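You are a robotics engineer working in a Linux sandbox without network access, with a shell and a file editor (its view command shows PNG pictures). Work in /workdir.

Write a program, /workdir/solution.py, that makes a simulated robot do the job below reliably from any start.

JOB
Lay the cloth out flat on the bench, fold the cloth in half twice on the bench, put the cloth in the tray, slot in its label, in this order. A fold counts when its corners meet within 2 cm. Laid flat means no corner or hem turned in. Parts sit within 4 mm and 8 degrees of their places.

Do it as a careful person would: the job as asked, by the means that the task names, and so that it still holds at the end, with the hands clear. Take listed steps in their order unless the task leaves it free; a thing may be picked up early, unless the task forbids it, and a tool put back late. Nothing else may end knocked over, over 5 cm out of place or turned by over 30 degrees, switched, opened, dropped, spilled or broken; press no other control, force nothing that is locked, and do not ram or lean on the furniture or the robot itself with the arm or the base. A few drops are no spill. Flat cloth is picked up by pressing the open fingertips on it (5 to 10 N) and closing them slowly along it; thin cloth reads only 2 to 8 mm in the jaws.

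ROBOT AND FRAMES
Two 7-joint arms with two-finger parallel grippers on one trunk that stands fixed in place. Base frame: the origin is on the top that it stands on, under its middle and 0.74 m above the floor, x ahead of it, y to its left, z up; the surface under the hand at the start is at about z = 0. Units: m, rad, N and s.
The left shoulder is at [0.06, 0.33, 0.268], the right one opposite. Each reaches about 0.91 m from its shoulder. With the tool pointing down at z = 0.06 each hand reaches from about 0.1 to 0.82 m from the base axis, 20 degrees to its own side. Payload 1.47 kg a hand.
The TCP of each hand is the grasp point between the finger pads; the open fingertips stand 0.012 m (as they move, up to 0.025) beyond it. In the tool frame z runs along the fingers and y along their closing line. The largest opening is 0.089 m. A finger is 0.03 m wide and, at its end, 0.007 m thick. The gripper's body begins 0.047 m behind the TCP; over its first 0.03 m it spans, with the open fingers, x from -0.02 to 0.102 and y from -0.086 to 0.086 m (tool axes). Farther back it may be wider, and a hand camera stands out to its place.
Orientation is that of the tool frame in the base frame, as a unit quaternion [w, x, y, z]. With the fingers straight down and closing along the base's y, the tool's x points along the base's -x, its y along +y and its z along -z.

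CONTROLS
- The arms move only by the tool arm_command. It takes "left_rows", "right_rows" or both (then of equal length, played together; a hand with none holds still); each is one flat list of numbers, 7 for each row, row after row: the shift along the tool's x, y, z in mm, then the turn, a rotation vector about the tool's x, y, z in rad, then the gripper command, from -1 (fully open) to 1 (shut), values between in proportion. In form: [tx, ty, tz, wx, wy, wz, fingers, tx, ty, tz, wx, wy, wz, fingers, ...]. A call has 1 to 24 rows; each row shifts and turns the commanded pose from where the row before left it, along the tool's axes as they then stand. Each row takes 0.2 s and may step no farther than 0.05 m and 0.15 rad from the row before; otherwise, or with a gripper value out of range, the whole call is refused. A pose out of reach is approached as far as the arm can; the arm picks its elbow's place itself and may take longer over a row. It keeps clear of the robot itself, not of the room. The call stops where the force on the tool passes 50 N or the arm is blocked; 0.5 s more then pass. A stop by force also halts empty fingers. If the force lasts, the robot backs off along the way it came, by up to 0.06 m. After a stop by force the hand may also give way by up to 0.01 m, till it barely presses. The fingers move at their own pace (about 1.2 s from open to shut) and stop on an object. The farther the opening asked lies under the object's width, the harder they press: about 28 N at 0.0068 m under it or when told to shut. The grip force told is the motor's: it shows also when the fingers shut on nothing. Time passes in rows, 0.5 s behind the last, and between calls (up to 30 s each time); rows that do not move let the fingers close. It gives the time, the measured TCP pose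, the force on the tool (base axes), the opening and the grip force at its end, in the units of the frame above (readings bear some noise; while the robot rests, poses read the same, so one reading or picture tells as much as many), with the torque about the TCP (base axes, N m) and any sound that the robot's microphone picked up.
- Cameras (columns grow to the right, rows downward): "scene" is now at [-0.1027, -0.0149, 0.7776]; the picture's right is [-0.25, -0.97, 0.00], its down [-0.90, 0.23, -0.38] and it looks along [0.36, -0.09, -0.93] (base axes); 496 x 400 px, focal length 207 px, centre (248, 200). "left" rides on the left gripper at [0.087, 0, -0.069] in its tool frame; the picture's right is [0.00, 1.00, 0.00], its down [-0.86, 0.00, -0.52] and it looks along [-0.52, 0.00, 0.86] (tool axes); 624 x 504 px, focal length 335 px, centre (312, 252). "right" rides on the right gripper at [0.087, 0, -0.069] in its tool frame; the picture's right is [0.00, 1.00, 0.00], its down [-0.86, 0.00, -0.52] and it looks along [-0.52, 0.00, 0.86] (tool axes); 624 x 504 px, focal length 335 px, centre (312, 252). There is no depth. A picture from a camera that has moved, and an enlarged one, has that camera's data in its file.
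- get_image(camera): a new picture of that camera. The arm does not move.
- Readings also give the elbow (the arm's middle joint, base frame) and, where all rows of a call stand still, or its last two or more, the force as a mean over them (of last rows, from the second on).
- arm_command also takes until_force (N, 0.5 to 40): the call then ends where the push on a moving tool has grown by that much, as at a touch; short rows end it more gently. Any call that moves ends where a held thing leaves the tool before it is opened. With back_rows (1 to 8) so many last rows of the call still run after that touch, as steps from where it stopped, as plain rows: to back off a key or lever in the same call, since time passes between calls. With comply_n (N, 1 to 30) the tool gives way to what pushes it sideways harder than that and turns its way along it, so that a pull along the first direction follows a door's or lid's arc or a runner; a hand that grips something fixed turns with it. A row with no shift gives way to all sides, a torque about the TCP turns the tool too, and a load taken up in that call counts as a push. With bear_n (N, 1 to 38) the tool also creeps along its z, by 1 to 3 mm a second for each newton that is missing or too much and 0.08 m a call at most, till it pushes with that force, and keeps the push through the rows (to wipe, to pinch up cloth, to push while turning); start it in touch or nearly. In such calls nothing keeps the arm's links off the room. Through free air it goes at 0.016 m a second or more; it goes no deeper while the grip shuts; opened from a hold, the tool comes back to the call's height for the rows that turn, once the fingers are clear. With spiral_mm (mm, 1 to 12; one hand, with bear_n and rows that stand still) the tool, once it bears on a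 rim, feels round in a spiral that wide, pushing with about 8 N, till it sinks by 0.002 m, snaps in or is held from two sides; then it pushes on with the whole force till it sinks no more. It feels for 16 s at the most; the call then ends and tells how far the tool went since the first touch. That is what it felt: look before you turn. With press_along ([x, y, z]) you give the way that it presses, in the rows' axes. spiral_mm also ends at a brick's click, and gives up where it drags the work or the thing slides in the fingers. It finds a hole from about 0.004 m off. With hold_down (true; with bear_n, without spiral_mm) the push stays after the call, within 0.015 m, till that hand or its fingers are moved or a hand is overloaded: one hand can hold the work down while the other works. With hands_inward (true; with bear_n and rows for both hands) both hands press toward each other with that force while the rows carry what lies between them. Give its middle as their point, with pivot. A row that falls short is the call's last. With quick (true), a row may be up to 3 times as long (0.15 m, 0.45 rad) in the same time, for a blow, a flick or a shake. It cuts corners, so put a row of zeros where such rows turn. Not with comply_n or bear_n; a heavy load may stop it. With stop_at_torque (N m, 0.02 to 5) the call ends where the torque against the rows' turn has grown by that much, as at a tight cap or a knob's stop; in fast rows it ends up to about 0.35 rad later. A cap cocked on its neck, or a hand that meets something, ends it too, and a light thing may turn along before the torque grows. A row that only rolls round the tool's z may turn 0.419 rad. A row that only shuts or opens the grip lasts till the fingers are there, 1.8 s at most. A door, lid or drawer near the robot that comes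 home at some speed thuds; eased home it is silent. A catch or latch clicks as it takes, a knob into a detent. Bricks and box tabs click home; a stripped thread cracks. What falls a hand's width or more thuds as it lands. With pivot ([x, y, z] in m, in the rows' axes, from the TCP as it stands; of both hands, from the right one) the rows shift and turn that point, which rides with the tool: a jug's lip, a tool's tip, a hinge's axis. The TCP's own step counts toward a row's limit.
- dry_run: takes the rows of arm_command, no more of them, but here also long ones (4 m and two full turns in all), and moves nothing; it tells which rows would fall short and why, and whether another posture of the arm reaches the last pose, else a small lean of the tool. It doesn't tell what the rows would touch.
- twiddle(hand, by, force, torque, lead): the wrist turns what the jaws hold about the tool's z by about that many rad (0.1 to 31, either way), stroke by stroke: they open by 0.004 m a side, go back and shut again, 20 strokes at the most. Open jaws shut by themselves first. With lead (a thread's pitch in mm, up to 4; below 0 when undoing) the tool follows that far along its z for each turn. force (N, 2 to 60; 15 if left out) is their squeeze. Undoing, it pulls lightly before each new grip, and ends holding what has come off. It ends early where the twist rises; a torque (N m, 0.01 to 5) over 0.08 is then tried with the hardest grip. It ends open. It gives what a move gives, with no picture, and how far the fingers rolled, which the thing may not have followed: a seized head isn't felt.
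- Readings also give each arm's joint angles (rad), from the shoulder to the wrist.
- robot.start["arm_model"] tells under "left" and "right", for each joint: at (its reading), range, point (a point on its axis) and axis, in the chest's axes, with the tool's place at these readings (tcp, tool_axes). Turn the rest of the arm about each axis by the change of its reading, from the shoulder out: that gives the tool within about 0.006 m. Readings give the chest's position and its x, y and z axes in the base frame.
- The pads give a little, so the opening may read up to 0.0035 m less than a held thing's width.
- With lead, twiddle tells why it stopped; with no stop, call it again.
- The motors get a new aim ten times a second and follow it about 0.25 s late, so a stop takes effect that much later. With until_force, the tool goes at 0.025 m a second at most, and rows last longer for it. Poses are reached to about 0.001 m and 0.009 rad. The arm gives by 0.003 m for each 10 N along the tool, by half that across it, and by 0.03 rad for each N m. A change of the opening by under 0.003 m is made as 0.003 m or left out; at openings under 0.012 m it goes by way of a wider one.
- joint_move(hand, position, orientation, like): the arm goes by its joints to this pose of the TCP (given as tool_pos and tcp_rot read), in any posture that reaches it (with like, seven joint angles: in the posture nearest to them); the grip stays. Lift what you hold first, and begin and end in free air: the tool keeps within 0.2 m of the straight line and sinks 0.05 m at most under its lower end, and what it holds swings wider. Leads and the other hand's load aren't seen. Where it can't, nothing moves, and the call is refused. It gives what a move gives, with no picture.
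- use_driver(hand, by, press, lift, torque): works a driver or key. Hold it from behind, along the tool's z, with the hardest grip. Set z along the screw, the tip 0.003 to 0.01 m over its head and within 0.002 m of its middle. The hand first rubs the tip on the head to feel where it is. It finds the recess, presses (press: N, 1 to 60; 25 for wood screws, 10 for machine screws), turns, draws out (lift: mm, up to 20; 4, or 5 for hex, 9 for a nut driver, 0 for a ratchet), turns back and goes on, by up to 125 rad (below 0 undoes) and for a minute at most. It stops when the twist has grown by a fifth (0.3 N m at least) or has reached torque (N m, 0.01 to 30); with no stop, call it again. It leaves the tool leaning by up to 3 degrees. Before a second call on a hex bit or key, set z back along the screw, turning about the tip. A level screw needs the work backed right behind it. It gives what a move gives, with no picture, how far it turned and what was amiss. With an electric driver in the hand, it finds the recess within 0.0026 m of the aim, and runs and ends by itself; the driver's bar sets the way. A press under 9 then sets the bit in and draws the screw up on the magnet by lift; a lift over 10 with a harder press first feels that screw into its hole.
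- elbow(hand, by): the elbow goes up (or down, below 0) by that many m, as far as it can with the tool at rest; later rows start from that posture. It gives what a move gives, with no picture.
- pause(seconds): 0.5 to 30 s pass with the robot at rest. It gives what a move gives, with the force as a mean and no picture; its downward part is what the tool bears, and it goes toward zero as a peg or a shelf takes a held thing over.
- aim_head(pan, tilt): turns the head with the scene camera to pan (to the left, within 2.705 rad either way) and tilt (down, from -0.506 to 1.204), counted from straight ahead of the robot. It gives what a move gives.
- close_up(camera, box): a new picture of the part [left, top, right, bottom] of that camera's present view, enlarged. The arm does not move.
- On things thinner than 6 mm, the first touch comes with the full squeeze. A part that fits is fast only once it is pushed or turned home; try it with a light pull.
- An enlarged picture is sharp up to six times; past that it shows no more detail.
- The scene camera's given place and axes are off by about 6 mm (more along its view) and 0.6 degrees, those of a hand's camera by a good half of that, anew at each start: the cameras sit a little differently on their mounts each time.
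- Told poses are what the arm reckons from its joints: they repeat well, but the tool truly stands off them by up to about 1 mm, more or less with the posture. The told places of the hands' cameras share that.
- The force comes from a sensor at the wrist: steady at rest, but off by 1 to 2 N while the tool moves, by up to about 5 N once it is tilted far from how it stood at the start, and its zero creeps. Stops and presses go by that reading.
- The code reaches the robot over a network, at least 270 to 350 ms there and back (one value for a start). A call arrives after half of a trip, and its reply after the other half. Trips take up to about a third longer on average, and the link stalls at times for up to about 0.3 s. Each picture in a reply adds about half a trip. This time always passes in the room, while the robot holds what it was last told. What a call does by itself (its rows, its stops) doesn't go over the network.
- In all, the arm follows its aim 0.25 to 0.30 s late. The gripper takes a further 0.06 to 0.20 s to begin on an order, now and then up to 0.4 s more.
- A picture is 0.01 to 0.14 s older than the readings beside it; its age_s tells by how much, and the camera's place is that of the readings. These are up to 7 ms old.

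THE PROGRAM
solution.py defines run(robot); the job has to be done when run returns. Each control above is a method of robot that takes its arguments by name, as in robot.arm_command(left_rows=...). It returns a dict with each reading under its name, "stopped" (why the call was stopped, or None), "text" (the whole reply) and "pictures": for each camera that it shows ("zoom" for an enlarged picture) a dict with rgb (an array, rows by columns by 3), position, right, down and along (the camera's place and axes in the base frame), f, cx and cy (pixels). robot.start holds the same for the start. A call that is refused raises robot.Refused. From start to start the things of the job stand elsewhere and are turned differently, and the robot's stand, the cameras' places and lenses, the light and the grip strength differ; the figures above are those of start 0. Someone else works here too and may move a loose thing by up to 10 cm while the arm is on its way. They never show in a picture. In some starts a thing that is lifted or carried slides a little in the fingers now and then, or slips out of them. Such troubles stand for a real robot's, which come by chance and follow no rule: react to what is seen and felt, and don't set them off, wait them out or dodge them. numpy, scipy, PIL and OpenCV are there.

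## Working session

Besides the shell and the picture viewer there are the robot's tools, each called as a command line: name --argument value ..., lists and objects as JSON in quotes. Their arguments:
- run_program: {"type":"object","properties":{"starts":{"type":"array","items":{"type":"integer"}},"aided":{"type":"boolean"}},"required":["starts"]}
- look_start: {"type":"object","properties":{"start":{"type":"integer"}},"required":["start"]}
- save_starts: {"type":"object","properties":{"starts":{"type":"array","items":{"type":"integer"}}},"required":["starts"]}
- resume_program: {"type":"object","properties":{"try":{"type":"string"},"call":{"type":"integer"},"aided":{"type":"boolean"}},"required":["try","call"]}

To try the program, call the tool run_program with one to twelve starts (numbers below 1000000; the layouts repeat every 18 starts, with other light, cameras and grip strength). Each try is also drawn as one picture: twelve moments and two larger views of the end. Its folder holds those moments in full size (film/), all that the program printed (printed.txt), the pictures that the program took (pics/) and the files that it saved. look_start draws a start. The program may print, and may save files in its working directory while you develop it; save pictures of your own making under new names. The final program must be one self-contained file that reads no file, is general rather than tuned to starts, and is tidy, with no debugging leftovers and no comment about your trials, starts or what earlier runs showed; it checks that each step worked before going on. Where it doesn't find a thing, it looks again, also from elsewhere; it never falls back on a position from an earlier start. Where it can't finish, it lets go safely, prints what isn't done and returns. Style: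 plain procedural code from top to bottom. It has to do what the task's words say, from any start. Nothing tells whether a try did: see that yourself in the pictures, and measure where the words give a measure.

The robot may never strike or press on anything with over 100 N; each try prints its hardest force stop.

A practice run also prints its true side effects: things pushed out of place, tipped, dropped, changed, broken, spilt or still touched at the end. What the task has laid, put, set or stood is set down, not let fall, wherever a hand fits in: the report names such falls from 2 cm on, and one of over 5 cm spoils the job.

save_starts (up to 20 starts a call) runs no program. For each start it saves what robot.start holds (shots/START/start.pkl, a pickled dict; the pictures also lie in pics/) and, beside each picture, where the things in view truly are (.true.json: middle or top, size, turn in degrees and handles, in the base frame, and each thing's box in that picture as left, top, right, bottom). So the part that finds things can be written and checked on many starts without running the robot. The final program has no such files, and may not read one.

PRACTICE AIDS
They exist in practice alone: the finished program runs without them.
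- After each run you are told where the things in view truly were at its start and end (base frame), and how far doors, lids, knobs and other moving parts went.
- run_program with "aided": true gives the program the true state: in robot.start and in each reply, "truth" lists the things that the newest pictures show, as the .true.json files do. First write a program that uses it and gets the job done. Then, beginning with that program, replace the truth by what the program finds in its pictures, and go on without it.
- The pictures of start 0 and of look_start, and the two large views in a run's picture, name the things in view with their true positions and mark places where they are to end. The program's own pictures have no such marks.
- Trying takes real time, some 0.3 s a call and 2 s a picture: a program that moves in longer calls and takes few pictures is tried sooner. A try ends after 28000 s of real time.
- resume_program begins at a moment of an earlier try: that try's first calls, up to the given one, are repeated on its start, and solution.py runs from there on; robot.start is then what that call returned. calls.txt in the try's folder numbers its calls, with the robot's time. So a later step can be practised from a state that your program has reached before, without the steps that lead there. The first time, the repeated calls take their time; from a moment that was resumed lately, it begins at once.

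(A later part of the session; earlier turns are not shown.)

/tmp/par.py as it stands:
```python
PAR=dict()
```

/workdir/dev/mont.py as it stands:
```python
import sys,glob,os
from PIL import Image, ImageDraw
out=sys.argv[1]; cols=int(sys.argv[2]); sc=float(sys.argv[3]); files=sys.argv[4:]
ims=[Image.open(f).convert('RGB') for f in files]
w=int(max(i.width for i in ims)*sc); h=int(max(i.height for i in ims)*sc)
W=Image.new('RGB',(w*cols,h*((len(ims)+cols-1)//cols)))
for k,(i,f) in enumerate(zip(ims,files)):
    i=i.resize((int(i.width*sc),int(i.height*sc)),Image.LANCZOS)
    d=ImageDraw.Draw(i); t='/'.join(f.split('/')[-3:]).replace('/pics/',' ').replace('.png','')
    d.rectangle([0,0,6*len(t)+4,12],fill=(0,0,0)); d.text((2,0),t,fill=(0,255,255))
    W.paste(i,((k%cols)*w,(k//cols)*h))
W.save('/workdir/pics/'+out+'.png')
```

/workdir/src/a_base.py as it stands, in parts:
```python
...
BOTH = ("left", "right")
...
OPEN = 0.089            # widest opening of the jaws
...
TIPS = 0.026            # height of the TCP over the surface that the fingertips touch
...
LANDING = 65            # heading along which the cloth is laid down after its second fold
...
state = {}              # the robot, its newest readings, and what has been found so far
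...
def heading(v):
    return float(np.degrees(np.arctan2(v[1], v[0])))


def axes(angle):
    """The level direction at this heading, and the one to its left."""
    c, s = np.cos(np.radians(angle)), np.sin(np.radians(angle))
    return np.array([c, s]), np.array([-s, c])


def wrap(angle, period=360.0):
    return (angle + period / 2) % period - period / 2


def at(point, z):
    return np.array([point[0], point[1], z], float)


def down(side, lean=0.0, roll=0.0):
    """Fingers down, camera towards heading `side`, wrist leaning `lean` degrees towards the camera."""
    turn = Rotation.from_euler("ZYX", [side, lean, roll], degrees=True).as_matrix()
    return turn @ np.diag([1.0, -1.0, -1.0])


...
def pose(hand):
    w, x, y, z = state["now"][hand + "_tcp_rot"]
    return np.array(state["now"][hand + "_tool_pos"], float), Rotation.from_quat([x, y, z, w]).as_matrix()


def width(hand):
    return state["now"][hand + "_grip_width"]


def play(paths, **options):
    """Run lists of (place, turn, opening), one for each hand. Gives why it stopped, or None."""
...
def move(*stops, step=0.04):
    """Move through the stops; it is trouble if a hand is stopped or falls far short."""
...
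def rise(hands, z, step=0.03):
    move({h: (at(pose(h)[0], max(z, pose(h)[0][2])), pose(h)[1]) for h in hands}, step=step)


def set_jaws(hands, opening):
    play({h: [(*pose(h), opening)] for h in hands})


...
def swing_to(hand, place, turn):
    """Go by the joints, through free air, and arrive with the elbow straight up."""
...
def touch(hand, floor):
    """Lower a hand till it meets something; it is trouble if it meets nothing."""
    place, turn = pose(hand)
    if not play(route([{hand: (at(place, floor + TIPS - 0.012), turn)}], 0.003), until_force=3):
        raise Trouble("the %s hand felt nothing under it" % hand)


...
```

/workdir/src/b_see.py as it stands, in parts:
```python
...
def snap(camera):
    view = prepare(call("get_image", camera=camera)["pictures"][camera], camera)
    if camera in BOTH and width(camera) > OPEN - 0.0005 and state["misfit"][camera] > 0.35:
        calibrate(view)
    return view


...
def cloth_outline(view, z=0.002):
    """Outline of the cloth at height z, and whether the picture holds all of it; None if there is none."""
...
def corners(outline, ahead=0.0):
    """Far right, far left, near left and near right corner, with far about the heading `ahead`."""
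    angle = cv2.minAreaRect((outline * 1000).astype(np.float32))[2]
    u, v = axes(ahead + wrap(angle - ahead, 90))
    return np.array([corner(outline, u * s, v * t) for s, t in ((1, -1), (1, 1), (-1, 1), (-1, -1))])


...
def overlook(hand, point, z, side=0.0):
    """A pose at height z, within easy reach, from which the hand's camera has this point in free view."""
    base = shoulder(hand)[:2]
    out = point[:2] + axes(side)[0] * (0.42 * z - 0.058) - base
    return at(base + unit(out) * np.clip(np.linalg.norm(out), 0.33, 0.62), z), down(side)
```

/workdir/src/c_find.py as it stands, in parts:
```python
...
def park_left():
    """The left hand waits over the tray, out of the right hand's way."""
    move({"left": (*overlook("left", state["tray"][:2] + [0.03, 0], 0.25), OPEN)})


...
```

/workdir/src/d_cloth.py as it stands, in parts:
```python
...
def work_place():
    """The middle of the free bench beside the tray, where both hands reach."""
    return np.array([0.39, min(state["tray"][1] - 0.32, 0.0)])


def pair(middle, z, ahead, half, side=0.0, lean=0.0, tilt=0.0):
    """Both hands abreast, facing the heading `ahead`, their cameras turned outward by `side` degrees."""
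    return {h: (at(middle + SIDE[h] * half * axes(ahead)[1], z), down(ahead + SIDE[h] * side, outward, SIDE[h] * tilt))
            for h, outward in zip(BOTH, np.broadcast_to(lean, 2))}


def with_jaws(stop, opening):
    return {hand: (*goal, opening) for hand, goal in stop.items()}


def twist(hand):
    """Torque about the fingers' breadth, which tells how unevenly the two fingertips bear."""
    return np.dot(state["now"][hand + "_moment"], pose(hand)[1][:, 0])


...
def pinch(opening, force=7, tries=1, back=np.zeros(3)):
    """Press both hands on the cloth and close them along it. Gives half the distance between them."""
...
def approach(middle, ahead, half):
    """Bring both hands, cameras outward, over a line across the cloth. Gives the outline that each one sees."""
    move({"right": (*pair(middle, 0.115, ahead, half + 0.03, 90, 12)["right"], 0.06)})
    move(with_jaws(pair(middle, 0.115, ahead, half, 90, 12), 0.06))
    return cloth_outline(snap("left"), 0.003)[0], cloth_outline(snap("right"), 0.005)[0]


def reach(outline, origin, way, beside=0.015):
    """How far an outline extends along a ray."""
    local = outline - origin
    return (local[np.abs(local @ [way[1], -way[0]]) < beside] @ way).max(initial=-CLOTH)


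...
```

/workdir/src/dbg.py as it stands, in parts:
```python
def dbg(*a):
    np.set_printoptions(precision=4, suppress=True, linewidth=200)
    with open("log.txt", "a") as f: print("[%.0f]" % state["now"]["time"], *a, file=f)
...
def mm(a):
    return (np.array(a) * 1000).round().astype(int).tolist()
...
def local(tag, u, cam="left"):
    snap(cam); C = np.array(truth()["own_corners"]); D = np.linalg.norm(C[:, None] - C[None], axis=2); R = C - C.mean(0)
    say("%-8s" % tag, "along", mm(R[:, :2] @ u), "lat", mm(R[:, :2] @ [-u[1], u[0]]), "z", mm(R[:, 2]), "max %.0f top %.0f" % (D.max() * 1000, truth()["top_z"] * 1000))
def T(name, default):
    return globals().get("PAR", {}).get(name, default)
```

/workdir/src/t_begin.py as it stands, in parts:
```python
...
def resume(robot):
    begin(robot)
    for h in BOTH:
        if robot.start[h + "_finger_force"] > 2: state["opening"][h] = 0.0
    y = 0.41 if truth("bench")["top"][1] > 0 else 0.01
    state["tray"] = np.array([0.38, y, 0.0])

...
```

```bash
cd /workdir/src; cat dbg.py t_begin.py t_all.py t_c4.py t_c3.py mk.sh pp.sh; cat ../dev/show.sh ../dev/last.sh
```

```text
def dbg(*a):
    np.set_printoptions(precision=4, suppress=True, linewidth=200)
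    with open("log.txt", "a") as f: print("[%.0f]" % state["now"]["time"], *a, file=f)
def say(*a):
    dbg(*a); print(*a)
def truth(name="cloth"):
    t = state["now"].get("truth")
    if not t: return None
    for x in (t["things"] if isinstance(t, dict) else t):
        if x["name"] == name: return x
def mm(a):
    return (np.array(a) * 1000).round().astype(int).tolist()
def dbgt(tag):
    c = truth()
    if c:
        C = np.array(c["own_corners"]); D = np.linalg.norm(C[:, None] - C[None], axis=2)
        others = [(mm(t["centre"]), t["yaw"]) for t in state["now"]["truth"] if t["name"] in ("tray", "label card") and "centre" in t]
        if others != state.get("others", others): dbg("OTHERS", state["others"], "->", others)
        state["others"] = others
        dbg("  TRUE", tag, "open %.2f top %.3f" % (c["lies_open"], c["top_z"]), mm(C), "sides", mm(sides(C)), "max %.0f" % (D.max() * 1000))
def dzoom(hand, view, point, w):
    u, v = project(view, point); h = w * 0.7
    H, W = view["rgb"].shape[:2]
    u = np.clip(u, w / 2 + 1, W - 1 - w / 2); v = np.clip(v, h / 2 + 1, H - 1 - h / 2)
    return prepare(call("close_up", camera=hand, box=[int(u - w / 2), int(v - h / 2), int(u + w / 2), int(v + h / 2)])["pictures"]["zoom"], hand)
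def dhand(tag, hands=BOTH):
    n = state["now"]
    for h in hands: dbg("  ", tag, h, n[h + "_tool_pos"], "F", n[h + "_wrist_force"], "w", n[h + "_grip_width"], "q", n[h + "_joint angles"])
def rel(tag):
    C = np.array(truth()["own_corners"]); D = np.linalg.norm(C[:, None] - C[None], axis=2)
    say("%-10s" % tag, "mean", mm(C.mean(0)), "rel", mm(C - C.mean(0)), "pairs %.0f %.0f max %.0f top %.0f" % (D[0, 3] * 1000, D[1, 2] * 1000, D.max() * 1000, truth()["top_z"] * 1000))
def dpull(tag):
    l, r = pose("left")[0], pose("right")[0]; d = unit(l - r); n = state["now"]
    dbg("   %s apart %.1f pull %.1f %.1f w %.1f %.1f z %.0f %.0f" % (tag, np.linalg.norm(l - r) * 1000, -np.dot(n["left_wrist_force"], d), np.dot(n["right_wrist_force"], d), width("left") * 1000, width("right") * 1000, l[2] * 1000, r[2] * 1000))
def strip(tag):
    C = np.array(truth()["own_corners"]); v = unit((C[1] + C[2] - C[0] - C[3])[:2]); u = np.array([v[1], -v[0]])
    e = lambda a, b: mm([(C[a] - C[b])[:2] @ u, (C[a] - C[b])[:2] @ v])
    say("%-10s" % tag, "top-bottom (ahead, left): right", e(0, 3), "left", e(1, 2), "len", mm(sides(C)[[0, 2]]), "top %.0f" % (truth()["top_z"] * 1000))
_call = call
def call(control, **args):
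    reply = _call(control, **args)
    if state.get("trace") is not None and control == "arm_command":
        o, u, v = state["trace"]; out = []
        for h in BOTH:
            p, r = pose(h); n = state["now"]
            out.append("%s u %.1f v %.1f z %.1f roll %.0f yaw %.0f Fu %.1f Fv %.1f Fz %.1f w %.1f" % (h[0], (p[:2] - o) @ u * 1000, (p[:2] - o) @ v * 1000, p[2] * 1000, r[:2, 2] @ u * 1000, r[:2, 0] @ u * 1000,
                       np.dot(n[h + "_wrist_force"][:2], u), np.dot(n[h + "_wrist_force"][:2], v), n[h + "_wrist_force"][2], width(h) * 1000))
        dbg(" | ".join(out))
    return reply
def dry(*stops):
    rows = {}
    for hand in stops[0]:
        place, turn = pose(hand); rows[hand + "_rows"] = []
        for stop in stops:
            p, r = stop[hand][:2]
            rows[hand + "_rows"] += [*(turn.T @ (p - place) * 1000), *Rotation.from_matrix(turn.T @ r).as_rotvec(), float(np.clip(1 - 2 * state["opening"][hand] / OPEN, -1, 1))]
            place, turn = p, r
    return state["robot"].dry_run(**{k: [float(x) for x in r] for k, r in rows.items()})["text"]
def local(tag, u, cam="left"):
    snap(cam); C = np.array(truth()["own_corners"]); D = np.linalg.norm(C[:, None] - C[None], axis=2); R = C - C.mean(0)
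    say("%-8s" % tag, "along", mm(R[:, :2] @ u), "lat", mm(R[:, :2] @ [-u[1], u[0]]), "z", mm(R[:, 2]), "max %.0f top %.0f" % (D.max() * 1000, truth()["top_z"] * 1000))
def T(name, default):
    return globals().get("PAR", {}).get(name, default)


def begin(robot):
    state.update(robot=robot, now=dict(robot.start), opening={h: robot.start[h + "_grip_width"] for h in BOTH},
                 mount={camera: np.zeros(6) for camera in ("left", "right", "scene")}, misfit={h: 1.5 for h in BOTH})

def resume(robot):
    begin(robot)
    for h in BOTH:
        if robot.start[h + "_finger_force"] > 2: state["opening"][h] = 0.0
    y = 0.41 if truth("bench")["top"][1] > 0 else 0.01
    state["tray"] = np.array([0.38, y, 0.0])

def tquad():
    return np.array(truth()["own_corners"])[:, :2]

def run(robot):
    begin(robot)
    find_tray()
    outline = find_cloth()
    outline = lay_flat(outline); dbg("flat?", is_flat(outline))
    outline, ahead = first_fold(outline)
    outline = turn_strip(outline, ahead)
    put_in_tray(second_fold(outline))
    slot_label(take_label())

def run(robot):
    resume(robot)
    W0, F, DEPTH, tilt, SIDEWAYS = T("W0", 0.04), T("F", 12), T("DEPTH", 0.028), T("T0", 3), T("SV", 0.0)
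    def trailing(point, z, way, tilt):
        return {"left": (at(point, z), down(way - 90, 0, -tilt))}
    def fold_of(outline):
        quad = corners(outline, LANDING)
        ahead = heading(quad[1] - quad[0]) - 90
        u, v = axes(ahead)
        origin = (quad[0] + quad[1]) / 2 - 0.05 * u + SIDEWAYS * v
        return origin + (reach(outline, origin, u) + W0 / 2 - DEPTH + TIPS * np.sin(np.radians(tilt))) * u, ahead, u
    spot, ahead, u = fold_of(cloth_outline(snap("right"), 0.006)[0])
    move({"right": overlook("right", work_place() - [0.0, 0.22], 0.28)})
    move(with_jaws(trailing(spot - 0.04 * u, 0.15, ahead, 0), OPEN))
    spot, ahead, u = fold_of(cloth_outline(snap("left"), 0.006)[0])
    local("packet", u)
    move(with_jaws(trailing(spot, 0.07, ahead, tilt), W0), trailing(spot, 0.05, ahead, tilt), step=0.02)
    free = twist("left")
    touch("left", 0.0)
    un = []
    for k in range(T("TRIES", 4)):
        play({"left": [(pose("left")[0], down(ahead - 90, 0, -tilt), W0)] * 3}, bear_n=F)
        un.append(round(float((twist("left") - free) / (F * (W0 + 0.007) / 2)), 2))
        if abs(un[-1] - 0.3) < 0.35 or k == T("TRIES", 4) - 1: break
        tilt -= 1.2 * np.sign(un[-1] - 0.3)
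    here, turn = pose("left")
    play({"left": [(here - at(u, 0) * (W0 - max(w, 0.008)) / 2, turn, w) for w in list(np.linspace(W0, 0.012, 5)) + [0, 0, 0]]}, bear_n=F)
    local("scoop %d" % mm(width("left")), u)
    tray, facing = state["tray"][:2], 90 + wrap(state["tray"][2], 90)
    u, v = axes(facing); tray = tray + SIDEWAYS * v
    T1, T2, Z = T("T1", 6), T("T2", 6), T("Z", 0.125)
    move(trailing(spot, 0.05, ahead, tilt), trailing(tray - 0.17 * u, Z, facing, T1), step=0.015)
    local("lifted", u)
    end = 0.074 - DEPTH + 0.015
    move(trailing(tray - 0.03 * u, Z + T("DZ", 0.0), facing, T1), step=0.012)
    local("rim", u)
    move(trailing(tray + (end - 0.025) * u, 0.085, facing, T1), trailing(tray + end * u, 0.05, facing, T2), step=0.012)
    set_jaws(["left"], T("WO", 0.026))
    rise(["left"], 0.12, 0.012)
    park_left()
    local("end", u)

def run(robot):
    resume(robot)
    H = "right"; move({"left": (np.array([0.45, 0.12, 0.5]), pose("left")[1])})
    W0, F, DEPTH, tilt = T("W0", 0.045), T("F", 10), T("DEPTH", 0.036), T("T0", 4)
    def trailing(point, z, way, tilt):
        return {H: (at(point, z), down(way - 90, 0, -tilt))}
    outline = cloth_outline(snap("right"), 0.008)[0]
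    quad = corners(outline, LANDING); u = unit(quad[1] - quad[2])
    ahead = heading(quad[0] - quad[2]); d = axes(ahead)[0]
    origin = quad.mean(0)
    spot = origin + (reach(outline, origin, d) + W0 / 2 - DEPTH + TIPS * np.sin(np.radians(tilt))) * d
    local("packet", u, H)
    move(with_jaws(trailing(spot, 0.08, ahead, tilt), W0), trailing(spot, 0.055, ahead, tilt), step=0.03)
    free = twist(H)
    touch(H, 0.0)
    un = []
    for k in range(T("TRIES", 3)):
        play({H: [(pose(H)[0], down(ahead - 90, 0, -tilt), W0)] * 3}, bear_n=F)
        un.append(round(float((twist(H) - free) / (F * (W0 + 0.007) / 2)), 2))
        if abs(un[-1] - 0.3) < 0.45 or k == T("TRIES", 3) - 1: break
        tilt -= 1.2 * np.sign(un[-1] - 0.3)
    here, turn = pose(H)
    play({H: [(here - at(d, 0) * (W0 - max(w, 0.008)) / 2, turn, w) for w in list(np.linspace(W0, 0.012, 5)) + [0, 0, 0]]}, bear_n=F)
    say("uneven", un, "tilt %.1f" % tilt)
    local("scoop %d" % mm(width(H)), u, H)
    tray = state["tray"][:2]
    T1, T2, Z = T("T1", 10), T("T2", 5), T("Z", 0.08)
    move(trailing(spot, 0.05, ahead, tilt), trailing(tray + [0.03, -0.21], 0.06, 75, T1), trailing(tray + [-0.02, -0.15], Z, 90, T1), step=0.012)
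    local("lifted", axes(135)[0], H)
    move(trailing(tray + [-0.03, -0.05], Z, 80, T1), trailing(tray + [0.0, 0.02], Z - 0.01, 60, T1), step=0.012)
    local("rim", axes(110)[0], H)
    move(trailing(tray + [0.055, 0.065], 0.05, 45, T2), step=0.012)
    local("in %d" % mm(width(H)), axes(100)[0], H)
    set_jaws([H], T("WO", 0.026))
    rise([H], 0.2, 0.012)
    local("end", axes(100)[0], H)
#!/bin/bash
cd /workdir/src; cat a_base.py b_see.py c_find.py d_cloth.py $(ls e_label.py 2>/dev/null) dbg.py t_begin.py "$@" > ../solution.py
#!/bin/bash
# pp.sh main.py 'PARAMS'
echo "$2" > /tmp/par.py; /workdir/src/mk.sh /tmp/par.py $1
#!/bin/bash
# montage of the last run's pictures (skipping the start ones)
D=${D:-$(ls -d /workdir/runs/* | tail -1)}
python3 /workdir/dev/mont.py m ${1:-3} ${2:-0.8} $(ls $D/pics/*.png | grep -v /000_ | grep "${3:-png}")
#!/bin/bash
D=${D:-$(ls -d /workdir/runs/* | tail -1)}
grep -vE "calibrate|touch|  pinch (left|right)|swing|find " $D/log.txt | cut -c1-${1:-170}
```

```bash
cd /workdir/src; cat > t_c5.py <<'EOF'

def run(robot):
    resume(robot)
    W0, F, DEPTH, tilt, SIDEWAYS = T("W0", 0.04), T("F", 12), T("DEPTH", 0.028), T("T0", 2), T("SV", 0.0)
    def trailing(point, z, way, tilt):
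        return {"left": (at(point, z), down(way - 90, 0, -tilt))}
    def fold_of(outline):
        quad = corners(outline, LANDING)
        ahead = heading(quad[1] - quad[0]) - 90
        u, v = axes(ahead)
        origin = (quad[0] + quad[1]) / 2 - 0.05 * u + SIDEWAYS * v
        return origin + (reach(outline, origin, u) + W0 / 2 - DEPTH + TIPS * np.sin(np.radians(tilt))) * u, ahead, u
    spot, ahead, u = fold_of(cloth_outline(snap("right"), 0.006)[0])
    move({"right": overlook("right", work_place() - [0.0, 0.25], 0.30)})
    move(with_jaws(trailing(spot - 0.04 * u, 0.15, ahead, 0), OPEN))
    spot, ahead, u = fold_of(cloth_outline(snap("left"), 0.006)[0])
    local("packet", u)
    move(with_jaws(trailing(spot, 0.07, ahead, tilt), W0), trailing(spot, 0.05, ahead, tilt), step=0.02)
    free = twist("left")
    touch("left", 0.0)
    un = []
    for k in range(T("TRIES", 4)):
        play({"left": [(pose("left")[0], down(ahead - 90, 0, -tilt), W0)] * 3}, bear_n=F)
        un.append(round(float((twist("left") - free) / (F * (W0 + 0.007) / 2)), 2))
        if abs(un[-1] - 0.3) < 0.35 or k == T("TRIES", 4) - 1: break
        tilt -= 1.2 * np.sign(un[-1] - 0.3)
    here, turn = pose("left")
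    play({"left": [(here - at(u, 0) * (W0 - max(w, 0.008)) / 2, turn, w) for w in list(np.linspace(W0, 0.012, 5)) + [0, 0, 0]]}, bear_n=F)
    local("scoop %d" % mm(width("left")), u)
    tray, facing = state["tray"][:2], 90 + wrap(state["tray"][2], 90)
    u, v = axes(facing); tray = tray + SIDEWAYS * v
    move(trailing(spot, 0.05, ahead, tilt), step=0.015)
    for group in T("PATH", None):
        # points give the fingertips' place along the way, the TCP's height and the tilt
        move(*[trailing(tray + (f + TIPS * np.sin(np.radians(t))) * u, z, facing, t) for f, z, t in group], step=T("STEP", 0.012))
        local("%d" % mm(group[-1][0]), u)
        if T("PICS", 0): snap("scene")
    set_jaws(["left"], T("WO", 0.026))
    rise(["left"], 0.12, 0.012)
    park_left()
    local("end", u)
EOF
./pp.sh t_c5.py 'PAR=dict(PICS=1, PATH=[[(-0.17,0.115,-25)],[(-0.03,0.12,-45)],[(0.036,0.08,-25),(0.061,0.05,0)]])'
```

```text
(no output)
```

resume_program --try "115_start41" --call 67 --aided true

```text
start 41: the program ran to its end; ended at 188 s after 24 calls; force stops 0; side effects: none; picture: runs/129_start41/film.png
truly, at the start (base frame, m): cloth middle [0.219, -0.745, 0.006], its own corners [[0.356, -0.848, 0.003], [0.357, -0.639, 0.005], [0.068, -0.665, 0.001], [0.081, -0.803, 0.001]], 60% lying open; bench top [0.225, -0.22, 0.0], turned 90.0 degrees; tray top [0.38, 0.01, 0.014], turned 90.0 degrees; label card middle [0.55, -0.03, 0.035], turned 90.0 degrees; tray middle [0.38, 0.01, 0.037], turned 90.0 degrees; fabric project board middle [0.42, 0.01, 0.012], turned 90.0 degrees
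truly, at the end (base frame, m): cloth middle [0.385, 0.02, 0.017], its own corners [[0.315, -0.057, 0.015], [0.319, -0.044, 0.018], [0.316, -0.058, 0.018], [0.323, -0.055, 0.016]], 27% lying open; bench top [0.225, -0.22, 0.0], turned 90.0 degrees; tray top [0.38, 0.01, 0.014], turned 90.0 degrees; label card middle [0.55, -0.03, 0.035], turned 90.0 degrees; tray middle [0.38, 0.01, 0.037], turned 90.0 degrees; fabric project board middle [0.42, 0.01, 0.012], turned 90.0 degrees
packet   along [0, 4, -3, -1] lat [3, -2, 4, -5] z [-1, 2, 1, -1] max 10 top 22
scoop 8  along [0, 3, -3, 0] lat [2, -2, 5, -4] z [-1, 2, 1, -1] max 9 top 27
-170     along [-2, 10, -5, -2] lat [2, 1, 3, -5] z [-1, 2, 1, -1] max 15 top 114
-30      along [-3, 8, -5, -1] lat [3, 0, 3, -5] z [-2, 1, 1, -1] max 13 top 123
61       along [-4, 10, -4, -1] lat [3, -1, 2, -5] z [-2, 1, 1, -1] max 15 top 50
end      along [-4, 10, -5, -2] lat [3, -1, 2, -5] z [-2, 1, 1, -1] max 14 top 35
```

resume_program --try "115_start45" --call 66 --aided true

```text
start 45: the program ran to its end; ended at 194 s after 24 calls; force stops 0; side effects: none; picture: runs/130_start45/film.png
truly, at the start (base frame, m): cloth middle [0.208, -0.737, 0.006], its own corners [[0.337, -0.85, 0.003], [0.354, -0.642, 0.005], [0.063, -0.646, 0.001], [0.066, -0.785, 0.001]], 60% lying open; bench top [0.225, -0.22, 0.0], turned 90.0 degrees; tray top [0.38, 0.01, 0.014], turned 90.0 degrees; label card middle [0.55, -0.03, 0.035], turned 90.0 degrees; tray middle [0.38, 0.01, 0.037], turned 90.0 degrees; fabric project board middle [0.42, 0.01, 0.012], turned 90.0 degrees
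truly, at the end (base frame, m): cloth middle [0.389, 0.022, 0.019], its own corners [[0.31, -0.051, 0.015], [0.323, -0.038, 0.018], [0.32, -0.049, 0.018], [0.32, -0.046, 0.016]], 25% lying open; bench top [0.225, -0.22, 0.0], turned 90.0 degrees; tray top [0.38, 0.01, 0.014], turned 90.0 degrees; label card middle [0.55, -0.03, 0.035], turned 90.0 degrees; tray middle [0.38, 0.01, 0.037], turned 90.0 degrees; fabric project board middle [0.42, 0.01, 0.012], turned 90.0 degrees
packet   along [-2, 4, -3, 0] lat [5, -6, 1, 0] z [-2, 2, 0, 0] max 13 top 28
scoop 3  along [-2, 5, -3, -1] lat [5, -6, 1, 0] z [-2, 1, 1, -1] max 13 top 33
-170     along [-4, 8, -4, -1] lat [5, -3, -1, -2] z [-2, 2, 0, 0] max 13 top 114
-30      along [-4, 7, -3, 1] lat [8, -5, -2, -2] z [-2, 1, 1, -1] max 17 top 124
61       along [-5, 9, -3, 0] lat [8, -5, -2, -2] z [-2, 2, 1, -1] max 20 top 53
end      along [-5, 8, -3, 0] lat [8, -5, -2, -2] z [-2, 1, 1, -1] max 19 top 48
```

```bash
cd /workdir; ls runs/130_start45/pics | tail -14; python3 dev/mont.py m 4 0.6 $(ls runs/130_start45/pics/*.png | tail -10 | head -10)
```

```text
105_left.json
105_left.png
106_scene.json
106_scene.png
108_left.json
108_left.png
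109_scene.json
109_scene.png
111_left.json
111_left.png
112_scene.json
112_scene.png
116_left.json
116_left.png
```

View /workdir/pics/m.png

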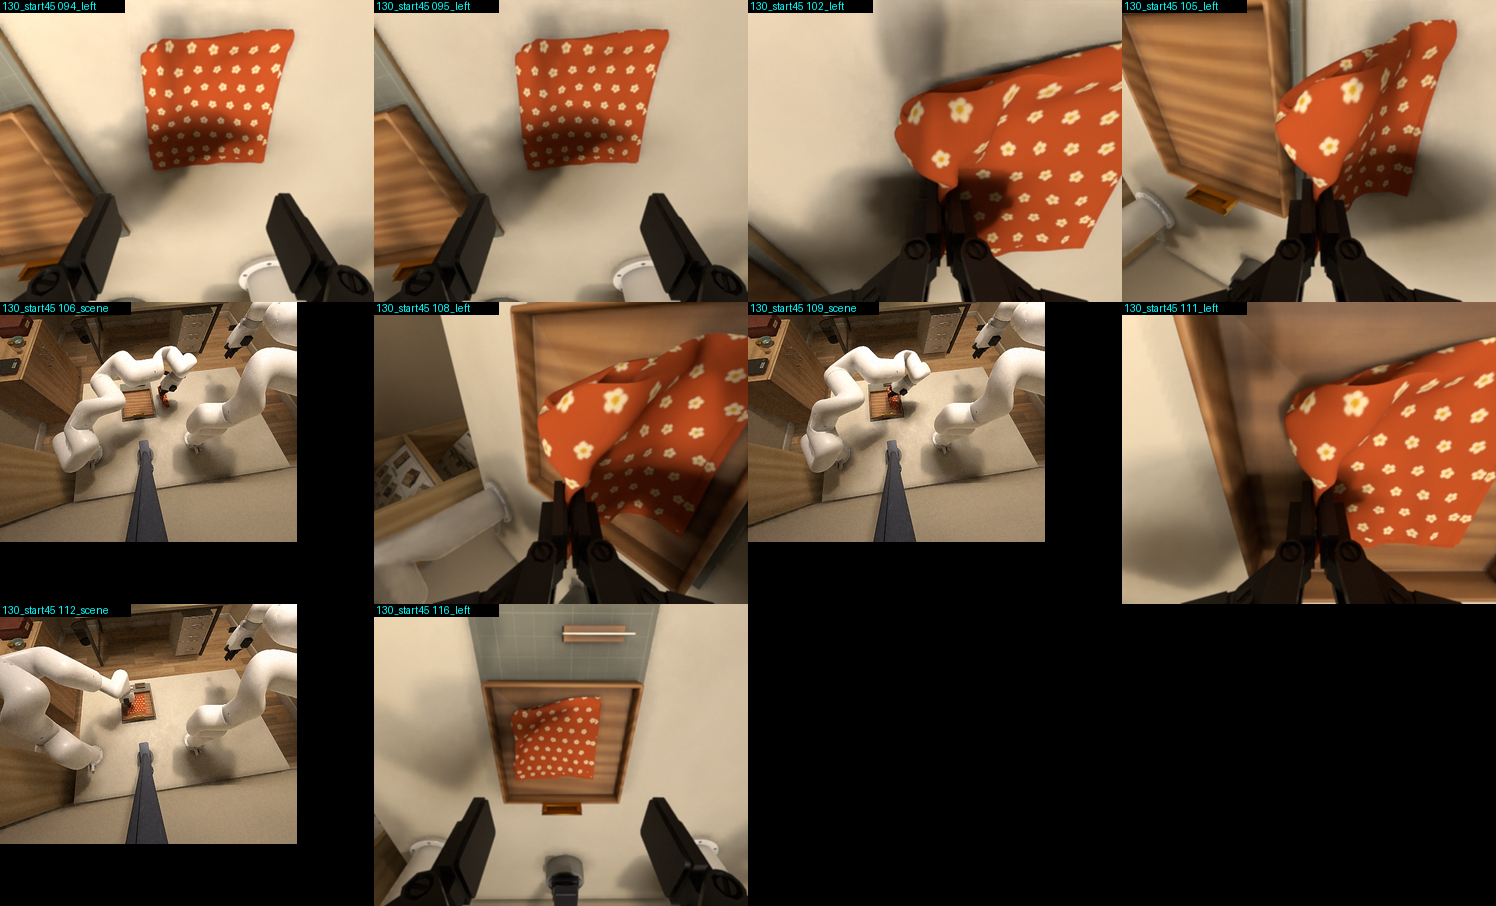

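```bash
cd /workdir/src; ./pp.sh t_c5.py 'PAR=dict(PATH=[[(-0.185,0.075,-30),(-0.15,0.105,-55)],[(-0.03,0.11,-65)],[(0.036,0.08,-35),(0.061,0.05,0)]])'
```

```text
(no output)
```

resume_program --try "115_start41" --call 67 --aided true

```text
start 41: the program crashed; ended at 174 s after 12 calls; force stops 0; side effects: cover cotton is still touched; picture: runs/131_start41/film.png
truly, at the start (base frame, m): cloth middle [0.219, -0.745, 0.006], its own corners [[0.356, -0.848, 0.003], [0.357, -0.639, 0.005], [0.068, -0.665, 0.001], [0.081, -0.803, 0.001]], 60% lying open; bench top [0.225, -0.22, 0.0], turned 90.0 degrees; tray top [0.38, 0.01, 0.014], turned 90.0 degrees; label card middle [0.55, -0.03, 0.035], turned 90.0 degrees; tray middle [0.38, 0.01, 0.037], turned 90.0 degrees; fabric project board middle [0.42, 0.01, 0.012], turned 90.0 degrees
truly, at the end (base frame, m): cloth middle [0.382, -0.214, 0.02], its own corners [[0.308, -0.272, 0.001], [0.308, -0.261, 0.004], [0.306, -0.275, 0.004], [0.315, -0.273, 0.001]], 19% lying open; bench top [0.225, -0.22, 0.0], turned 90.0 degrees; tray top [0.38, 0.01, 0.014], turned 90.0 degrees; tray middle [0.38, 0.01, 0.037], turned 90.0 degrees; fabric project board middle [0.42, 0.01, 0.012], turned 90.0 degrees
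packet   along [0, 4, -3, -1] lat [3, -2, 4, -5] z [-1, 2, 1, -1] max 10 top 22
scoop 8  along [0, 4, -2, -1] lat [2, -3, 4, -4] z [-1, 2, 1, -1] max 9 top 29
Traceback (most recent call last):
  File "solution.py", line 821, in run
    move(*[trailing(tray + (f + TIPS * np.sin(np.radians(t))) * u, z, facing, t) for f, z, t in group], step=T("STEP", 0.012))
    ~~~~^^^^^^^^^^^^^^^^^^^^^^^^^^^^^^^^^^^^^^^^^^^^^^^^^^^^^^^^^^^^^^^^^^^^^^^^^^^^^^^^^^^^^^^^^^^^^^^^^^^^^^^^^^^^^^^^^^^^^^
  File "solution.py", line 126, in move
    raise Trouble("the %s hand did not get there (%s)" % (hand, stopped or "out of reach"))
<run_path>.Trouble: the left hand did not get there (out of reach)
```

resume_program --try "115_start45" --call 66 --aided true

```text
start 45: the program crashed; ended at 178 s after 12 calls; force stops 0; side effects: cover cotton is still touched; picture: runs/132_start45/film.png
truly, at the start (base frame, m): cloth middle [0.208, -0.737, 0.006], its own corners [[0.337, -0.85, 0.003], [0.354, -0.642, 0.005], [0.063, -0.646, 0.001], [0.066, -0.785, 0.001]], 60% lying open; bench top [0.225, -0.22, 0.0], turned 90.0 degrees; tray top [0.38, 0.01, 0.014], turned 90.0 degrees; label card middle [0.55, -0.03, 0.035], turned 90.0 degrees; tray middle [0.38, 0.01, 0.037], turned 90.0 degrees; fabric project board middle [0.42, 0.01, 0.012], turned 90.0 degrees
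truly, at the end (base frame, m): cloth middle [0.395, -0.211, 0.024], its own corners [[0.325, -0.276, 0.001], [0.332, -0.265, 0.004], [0.329, -0.276, 0.004], [0.33, -0.274, 0.002]], 18% lying open; bench top [0.225, -0.22, 0.0], turned 90.0 degrees; tray top [0.38, 0.01, 0.014], turned 90.0 degrees; tray middle [0.38, 0.01, 0.037], turned 90.0 degrees; fabric project board middle [0.42, 0.01, 0.012], turned 90.0 degrees
packet   along [-2, 4, -3, 0] lat [5, -6, 1, 0] z [-2, 2, 0, 0] max 13 top 28
scoop 3  along [-2, 4, -3, 0] lat [5, -6, 1, -1] z [-2, 1, 1, -1] max 13 top 37
Traceback (most recent call last):
  File "solution.py", line 821, in run
    move(*[trailing(tray + (f + TIPS * np.sin(np.radians(t))) * u, z, facing, t) for f, z, t in group], step=T("STEP", 0.012))
    ~~~~^^^^^^^^^^^^^^^^^^^^^^^^^^^^^^^^^^^^^^^^^^^^^^^^^^^^^^^^^^^^^^^^^^^^^^^^^^^^^^^^^^^^^^^^^^^^^^^^^^^^^^^^^^^^^^^^^^^^^^
  File "solution.py", line 126, in move
    raise Trouble("the %s hand did not get there (%s)" % (hand, stopped or "out of reach"))
<run_path>.Trouble: the left hand did not get there (out of reach)
```

resume_program --try "115_start40" --call 99 --aided true

```text
start 40: the program crashed; ended at 252 s after 12 calls; force stops 0; side effects: cover cotton is still touched; picture: runs/133_start40/film.png
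truly, at the start (base frame, m): cloth middle [0.213, -0.71, 0.006], its own corners [[0.334, -0.832, 0.003], [0.365, -0.625, 0.005], [0.075, -0.61, 0.001], [0.068, -0.747, 0.001]], 59% lying open; bench top [0.225, -0.22, 0.0], turned 90.0 degrees; tray top [0.38, 0.01, 0.014], turned 90.0 degrees; label card middle [0.55, -0.03, 0.035], turned 90.0 degrees; fabric project board middle [0.42, 0.01, 0.012], turned 90.0 degrees; tray middle [0.38, 0.01, 0.037], turned 90.0 degrees
truly, at the end (base frame, m): cloth middle [0.379, -0.216, 0.019], its own corners [[0.307, -0.275, 0.001], [0.319, -0.267, 0.004], [0.307, -0.283, 0.004], [0.308, -0.28, 0.001]], 21% lying open; bench top [0.225, -0.22, 0.0], turned 90.0 degrees; tray top [0.38, 0.01, 0.014], turned 90.0 degrees; tray middle [0.38, 0.01, 0.037], turned 90.0 degrees; fabric project board middle [0.42, 0.01, 0.012], turned 90.0 degrees
packet   along [3, 4, -6, -2] lat [3, -9, 4, 3] z [-1, 2, 1, -1] max 16 top 23
scoop 6  along [2, 7, -7, -2] lat [3, -9, 3, 3] z [-1, 2, 1, -1] max 18 top 24
Traceback (most recent call last):
  File "solution.py", line 821, in run
    move(*[trailing(tray + (f + TIPS * np.sin(np.radians(t))) * u, z, facing, t) for f, z, t in group], step=T("STEP", 0.012))
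    ~~~~^^^^^^^^^^^^^^^^^^^^^^^^^^^^^^^^^^^^^^^^^^^^^^^^^^^^^^^^^^^^^^^^^^^^^^^^^^^^^^^^^^^^^^^^^^^^^^^^^^^^^^^^^^^^^^^^^^^^^^
  File "solution.py", line 126, in move
    raise Trouble("the %s hand did not get there (%s)" % (hand, stopped or "out of reach"))
<run_path>.Trouble: the left hand did not get there (out of reach)
```

```bash
cd /workdir/src; cat > t_c5.py <<'EOF'

def run(robot):
    resume(robot)
    H = T("H", "right")
    W0, F, DEPTH, tilt, SIDEWAYS = T("W0", 0.04), T("F", 12), T("DEPTH", 0.028), T("T0", 2), T("SV", 0.0)
    def trailing(point, z, way, tilt):
        return {H: (at(point, z), down(way - 90, 0, -tilt))}
    def fold_of(outline):
        quad = corners(outline, LANDING)
        ahead = heading(quad[1] - quad[0]) - 90
        u, v = axes(ahead)
        origin = (quad[0] + quad[1]) / 2 - 0.05 * u + SIDEWAYS * v
        return origin + (reach(outline, origin, u) + W0 / 2 - DEPTH + TIPS * np.sin(np.radians(tilt))) * u, ahead, u
    spot, ahead, u = fold_of(cloth_outline(snap("right"), 0.006)[0])
    if H == "left": move({"right": overlook("right", work_place() - [0.0, 0.25], 0.30)})
    else: move({"left": (np.array([0.50, 0.14, 0.45]), pose("left")[1])})
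    move(with_jaws(trailing(spot - 0.04 * u, 0.15, ahead, 0), OPEN))
    spot, ahead, u = fold_of(cloth_outline(snap(H), 0.006)[0])
    local("packet", u, H)
    move(with_jaws(trailing(spot, 0.07, ahead, tilt), W0), trailing(spot, 0.05, ahead, tilt), step=0.02)
    free = twist(H)
    touch(H, 0.0)
    un = []
    for k in range(T("TRIES", 4)):
        play({H: [(pose(H)[0], down(ahead - 90, 0, -tilt), W0)] * 3}, bear_n=F)
        un.append(round(float((twist(H) - free) / (F * (W0 + 0.007) / 2)), 2))
        if abs(un[-1] - 0.3) < 0.35 or k == T("TRIES", 4) - 1: break
        tilt -= 1.2 * np.sign(un[-1] - 0.3)
    here, turn = pose(H)
    play({H: [(here - at(u, 0) * (W0 - max(w, 0.008)) / 2, turn, w) for w in list(np.linspace(W0, 0.012, 5)) + [0, 0, 0]]}, bear_n=F)
    local("scoop %d" % mm(width(H)), u, H); dbg(un, tilt)
    tray, facing = state["tray"][:2], 90 + wrap(state["tray"][2], 90)
    u, v = axes(facing); tray = tray + SIDEWAYS * v
    move(trailing(spot, 0.05, ahead, tilt), step=0.015)
    for group in T("PATH", None):
        # points give the fingertips' place along the way, the TCP's height and the tilt
        move(*[trailing(tray + (f + TIPS * np.sin(np.radians(t))) * u, z, facing, t) for f, z, t in group], step=T("STEP", 0.012))
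        local("%d" % mm(group[-1][0]), u, H)
    set_jaws([H], T("WO", 0.026))
    rise([H], 0.14, 0.012)
    move(with_jaws({H: overlook(H, tray, 0.25)}, OPEN))
    local("end", u, H)
EOF
./pp.sh t_c5.py 'PAR=dict(PATH=[[(-0.185,0.075,-30),(-0.15,0.105,-55)],[(-0.03,0.11,-65)],[(0.036,0.08,-35),(0.061,0.05,0)]])'
```

```text
(no output)
```

resume_program --try "115_start41" --call 67 --aided true

```text
start 41: the program ran to its end; ended at 186 s after 22 calls; force stops 0; side effects: none; picture: runs/134_start41/film.png
truly, at the start (base frame, m): cloth middle [0.219, -0.745, 0.006], its own corners [[0.356, -0.848, 0.003], [0.357, -0.639, 0.005], [0.068, -0.665, 0.001], [0.081, -0.803, 0.001]], 60% lying open; bench top [0.225, -0.22, 0.0], turned 90.0 degrees; tray top [0.38, 0.01, 0.014], turned 90.0 degrees; label card middle [0.55, -0.03, 0.035], turned 90.0 degrees; tray middle [0.38, 0.01, 0.037], turned 90.0 degrees; fabric project board middle [0.42, 0.01, 0.012], turned 90.0 degrees
truly, at the end (base frame, m): cloth middle [0.386, 0.02, 0.017], its own corners [[0.312, -0.055, 0.015], [0.315, -0.04, 0.018], [0.315, -0.056, 0.018], [0.321, -0.054, 0.016]], 26% lying open; bench top [0.225, -0.22, 0.0], turned 90.0 degrees; tray top [0.38, 0.01, 0.014], turned 90.0 degrees; label card middle [0.55, -0.03, 0.035], turned 90.0 degrees; tray middle [0.38, 0.01, 0.037], turned 90.0 degrees; fabric project board middle [0.42, 0.01, 0.012], turned 90.0 degrees
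packet   along [0, 4, -3, -1] lat [3, -2, 4, -5] z [-1, 2, 1, -1] max 10 top 22
scoop 4  along [-1, 7, -4, -2] lat [3, -2, 4, -5] z [-1, 2, 1, -1] max 13 top 27
-150     along [-4, 13, -6, -4] lat [1, 3, 3, -6] z [-1, 2, 1, -1] max 19 top 113
-30      along [-2, 9, -6, -2] lat [3, 0, 2, -5] z [-1, 1, 1, 0] max 15 top 118
61       along [-4, 12, -5, -3] lat [4, 0, 1, -5] z [-2, 1, 1, -1] max 17 top 51
end      along [-4, 11, -5, -3] lat [4, 1, 1, -5] z [-2, 1, 1, -1] max 16 top 35
```

```bash
cd /workdir; for s in 40 41 42 44 45; do echo == $s; grep -E "turned|aim|hang|fold 2|scoop|in tray" runs/115_start$s/log.txt | cut -c1-170; done; grep -E "uneven|\[" runs/134_start41/log.txt | tail -12 | cut -c1-150
```

```text
== 40
[97] turned     top-bottom (ahead, left): right [2, 3] left [-9, -13] len [282, 298] top 14
[128] aim -5 cr 8 w [[3, 10], [3, 10], [3, 10]] dent [6, 4]
[168] aim -5 cr 9 w [[3, 8], [3, 8], [3, 8]] dent [6, 5]
[207] aim -1 cr 5 w [[4, 5]] dent [6, 5]
[210] hang     along [6, -4, -6, 4] lat [1, -9, 5, 3] z [3, 4, -4, -1] max 16 top 179
[225] fold 2   along [3, 4, -5, -1] lat [2, -9, 4, 3] z [-1, 2, 1, -1] max 16 top 23
[246] scoop 2  along [2, 7, -7, -2] lat [3, -9, 3, 2] z [-2, 1, 1, -2] max 18 top 23
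[260] in tray  along [-6, 28, -13, -10] lat [1, -4, 0, 2] z [-2, 1, 1, -2] max 40 top 38
== 41
[97] turned     top-bottom (ahead, left): right [6, -9] left [-6, -2] len [295, 288] top 14
[127] aim -1 cr 0 w [[4, 4]] dent [5, 2]
[131] hang     along [7, -4, -3, -1] lat [2, -4, 4, -3] z [2, 1, -5, 1] max 13 top 178
[145] fold 2   along [0, 4, -3, -1] lat [3, -2, 4, -5] z [-1, 2, 1, -1] max 10 top 22
[169] scoop 4  along [0, 4, -3, -1] lat [2, -2, 4, -4] z [-1, 2, 1, -1] max 10 top 27
[183] in tray  along [-3, 8, -3, -2] lat [4, -5, 5, -3] z [-2, 1, 1, -1] max 15 top 36
== 42
[101] turned     top-bottom (ahead, left): right [4, -4] left [-9, -5] len [292, 293] top 14
[135] aim -2 cr 6 w [[4, 9], [4, 8], [4, 9]] dent [3, 3]
[170] aim -4 cr 9 w [[10, 8], [11, 8], [11, 4]] dent [3, 4]
[197] aim 1 cr 5 w [[3, 3]] dent [2, 4]
[201] hang     along [4, -3, -3, 1] lat [-1, -6, 3, 5] z [2, 1, -4, 2] max 12 top 178
[216] fold 2   along [3, 0, -3, 0] lat [3, -11, 2, 5] z [-2, 1, 1, -2] max 16 top 26
[238] scoop 5  along [2, 2, -4, 0] lat [3, -9, 2, 5] z [-2, 1, 1, -2] max 15 top 31
[252] in tray  along [-1, 12, -9, -2] lat [5, -11, -1, 6] z [-2, 1, 1, -1] max 23 top 37
== 44
[98] turned     top-bottom (ahead, left): right [5, -7] left [-6, -2] len [293, 288] top 14
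[125] aim -1 cr 2 w [[4, 3]] dent [2, 1]
[129] hang     along [8, -10, -3, 4] lat [9, -13, -2, 6] z [3, 0, -5, 1] max 28 top 178
[144] fold 2   along [3, 0, -4, 1] lat [9, -11, -2, 4] z [-1, 2, 1, -1] max 20 top 31
[166] scoop 6  along [3, 0, -4, 1] lat [9, -11, -3, 5] z [-1, 2, 1, -1] max 20 top 34
[180] in tray  along [0, 0, -2, 1] lat [11, -11, -3, 4] z [-2, 2, 1, -1] max 22 top 49
== 45
[102] turned     top-bottom (ahead, left): right [9, -3] left [-6, -4] len [290, 291] top 14
[132] aim -1 cr 0 w [[4, 4]] dent [4, 2]
[136] hang     along [7, -4, -4, 1] lat [6, -10, 2, 1] z [3, 2, -4, 1] max 19 top 179
[151] fold 2   along [-3, 5, -3, 0] lat [5, -5, 0, 0] z [-2, 2, 0, 0] max 13 top 28
[175] scoop 3  along [-1, 3, -2, 0] lat [5, -5, 1, -1] z [-2, 2, 0, 0] max 12 top 35
[191] in tray  along [-7, 13, -4, -1] lat [2, -1, 0, -1] z [-2, 1, 1, -1] max 20 top 46
[156] calibrate right [  1.6  -0.6   2.9 -12.1  -3.    1.2] 1.24
[156] calibrate right [  1.7  -0.6   2.9 -12.2  -3.2   1.3] 1.25
[156] packet   along [0, 4, -3, -1] lat [3, -2, 4, -5] z [-1, 2, 1, -1] max 10 top 22
[168] scoop 4  along [-1, 7, -4, -2] lat [3, -2, 4, -5] z [-1, 2, 1, -1] max 13 top 27
[168] [-0.28, 0.35] 3.2
[169] short right [ 0.4125 -0.2532  0.05  ] [-0.0045 -0.0013 -0.0069]
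[172] -150     along [-4, 13, -6, -4] lat [1, 3, 3, -6] z [-1, 2, 1, -1] max 19 top 113
[176] -30      along [-2, 9, -6, -2] lat [3, 0, 2, -5] z [-1, 1, 1, 0] max 15 top 118
[180] 61       along [-4, 12, -5, -3] lat [4, 0, 1, -5] z [-2, 1, 1, -1] max 17 top 51
[186] calibrate right [ 1.4 -0.3  2.8 -8.4 -1.4  0.8] 0.28
[186] end      along [-4, 11, -5, -3] lat [4, 1, 1, -5] z [-2, 1, 1, -1] max 16 top 35
```

```bash
cd /workdir/src; cat > t_c6.py <<'EOF'

def run(robot):
    resume(robot)
    W0, F, DEPTH, tilt, leans = T("W0", 0.04), T("F", 12), T("DEPTH", 0.028), T("T0", 2), T("LEANS", (6, 8))
    quad = corners(cloth_outline(snap("right"), 0.006)[0], LANDING)
    ahead = heading(quad[1] - quad[2]); u, v = axes(ahead)
    left, right = approach((quad[0] + quad[1]) / 2 - 0.02 * u, ahead, 0.055)
    local("packet", u)
    origin = (quad[0] + quad[1]) / 2 - 0.04 * u
    ends = reach(left, origin, v) - T("INL", 0.02), T("INR", 0.02) - reach(right, origin, -v)
    spots = [origin + end * v for end in ends]
    spots = [s + (reach(o, s, u) + W0 / 2 - DEPTH) * u for s, o in zip(spots, (left, right))]
    middle, half, ahead = np.mean(spots, 0), np.linalg.norm(spots[0] - spots[1]) / 2, heading(spots[0] - spots[1]) - 90
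    dbg("half", mm(half), "ahead", ahead)
    u = axes(ahead)[0]
    move(with_jaws(pair(middle, 0.08, ahead, half, 90, leans, tilt), W0), pair(middle, 0.052, ahead, half, 90, leans, tilt), step=0.02)
    half = pinch(W0, F, 4, -at(u, 0)) - 0.001
    local("scoop %d %d" % (mm(width("left")), mm(width("right"))), u); snap("right")
    move(pair(middle, 0.05, ahead, half, 90, leans, tilt), pair(middle - 0.03 * u, 0.205, ahead, half, 90, leans, tilt), step=0.015)
    local("hang", u)
    tray, facing = state["tray"][:2], wrap(state["tray"][2], 90)
    u, v = axes(facing)
    move(pair(tray - 0.05 * u, 0.205, facing, half, 90, leans, tilt), step=0.02)
    for group in T("PATH", None):
        move(*[pair(tray + (f + TIPS * np.sin(np.radians(t))) * u, z, facing, half, 90, leans, t) for f, z, t in group], step=T("STEP", 0.012))
        local("%d" % mm(group[-1][0]), u)
    set_jaws(BOTH, T("WO", 0.026))
    rise(BOTH, 0.14, 0.012)
    swing_to("right", *overlook("right", work_place(), 0.25))
    swing_to("left", *overlook("left", tray, 0.25)); set_jaws(["left"], OPEN)
    local("end", u)
EOF
./pp.sh t_c6.py 'PAR=dict(PATH=[[(-0.088,0.18,0)],[(-0.07,0.145,0),(0.0,0.10,0)],[(0.04,0.07,0),(0.061,0.05,0)]])'
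```

```text
(no output)
```

resume_program --try "115_start41" --call 67 --aided true

```text
start 41: the program crashed; ended at 162 s after 7 calls; force stops 0; side effects: none; picture: runs/135_start41/film.png
truly, at the start (base frame, m): cloth middle [0.219, -0.745, 0.006], its own corners [[0.356, -0.848, 0.003], [0.357, -0.639, 0.005], [0.068, -0.665, 0.001], [0.081, -0.803, 0.001]], 60% lying open; bench top [0.225, -0.22, 0.0], turned 90.0 degrees; tray top [0.38, 0.01, 0.014], turned 90.0 degrees; label card middle [0.55, -0.03, 0.035], turned 90.0 degrees; tray middle [0.38, 0.01, 0.037], turned 90.0 degrees; fabric project board middle [0.42, 0.01, 0.012], turned 90.0 degrees
truly, at the end (base frame, m): cloth middle [0.383, -0.315, 0.004], its own corners [[0.286, -0.343, 0.001], [0.292, -0.342, 0.004], [0.283, -0.345, 0.003], [0.292, -0.347, 0.001]], 27% lying open; bench top [0.225, -0.22, 0.0], turned 90.0 degrees; tray top [0.38, 0.01, 0.014], turned 90.0 degrees; label card middle [0.55, -0.03, 0.035], turned 90.0 degrees; tray middle [0.38, 0.01, 0.037], turned 90.0 degrees; fabric project board middle [0.42, 0.01, 0.012], turned 90.0 degrees
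packet   along [0, 4, -3, -1] lat [3, -2, 4, -5] z [-1, 2, 1, -1] max 10 top 22
Traceback (most recent call last):
  File "solution.py", line 802, in run
    move(with_jaws(pair(middle, 0.08, ahead, half, 90, leans, tilt), W0), pair(middle, 0.052, ahead, half, 90, leans, tilt), step=0.02)
    ~~~~^^^^^^^^^^^^^^^^^^^^^^^^^^^^^^^^^^^^^^^^^^^^^^^^^^^^^^^^^^^^^^^^^^^^^^^^^^^^^^^^^^^^^^^^^^^^^^^^^^^^^^^^^^^^^^^^^^^^^^^^^^^^^^^
  File "solution.py", line 126, in move
    raise Trouble("the %s hand did not get there (%s)" % (hand, stopped or "out of reach"))
<run_path>.Trouble: the left hand did not get there (out of reach)
```

```bash
cd /workdir; dev/last.sh; tail -5 runs/135_start41/calls.txt | cut -c1-600; python3 dev/mont.py m 3 0.7 $(ls runs/135_start41/pics/*.png | tail -4)
```

```text
[158] short left [ 0.3609 -0.2406  0.115 ] [0.0058 0.016  0.0069]
[158] packet   along [0, 4, -3, -1] lat [3, -2, 4, -5] z [-1, 2, 1, -1] max 10 top 22
[158] half 56 ahead 60.93305000815667
[162] short left [ 0.3637 -0.2237  0.052 ] [ 0.0026 -0.0005  0.0646]
70 158.5 s arm_command
71 158.8 s get_image
72 159.3 s get_image
73 159.8 s get_image
74 161.5 s arm_command
```

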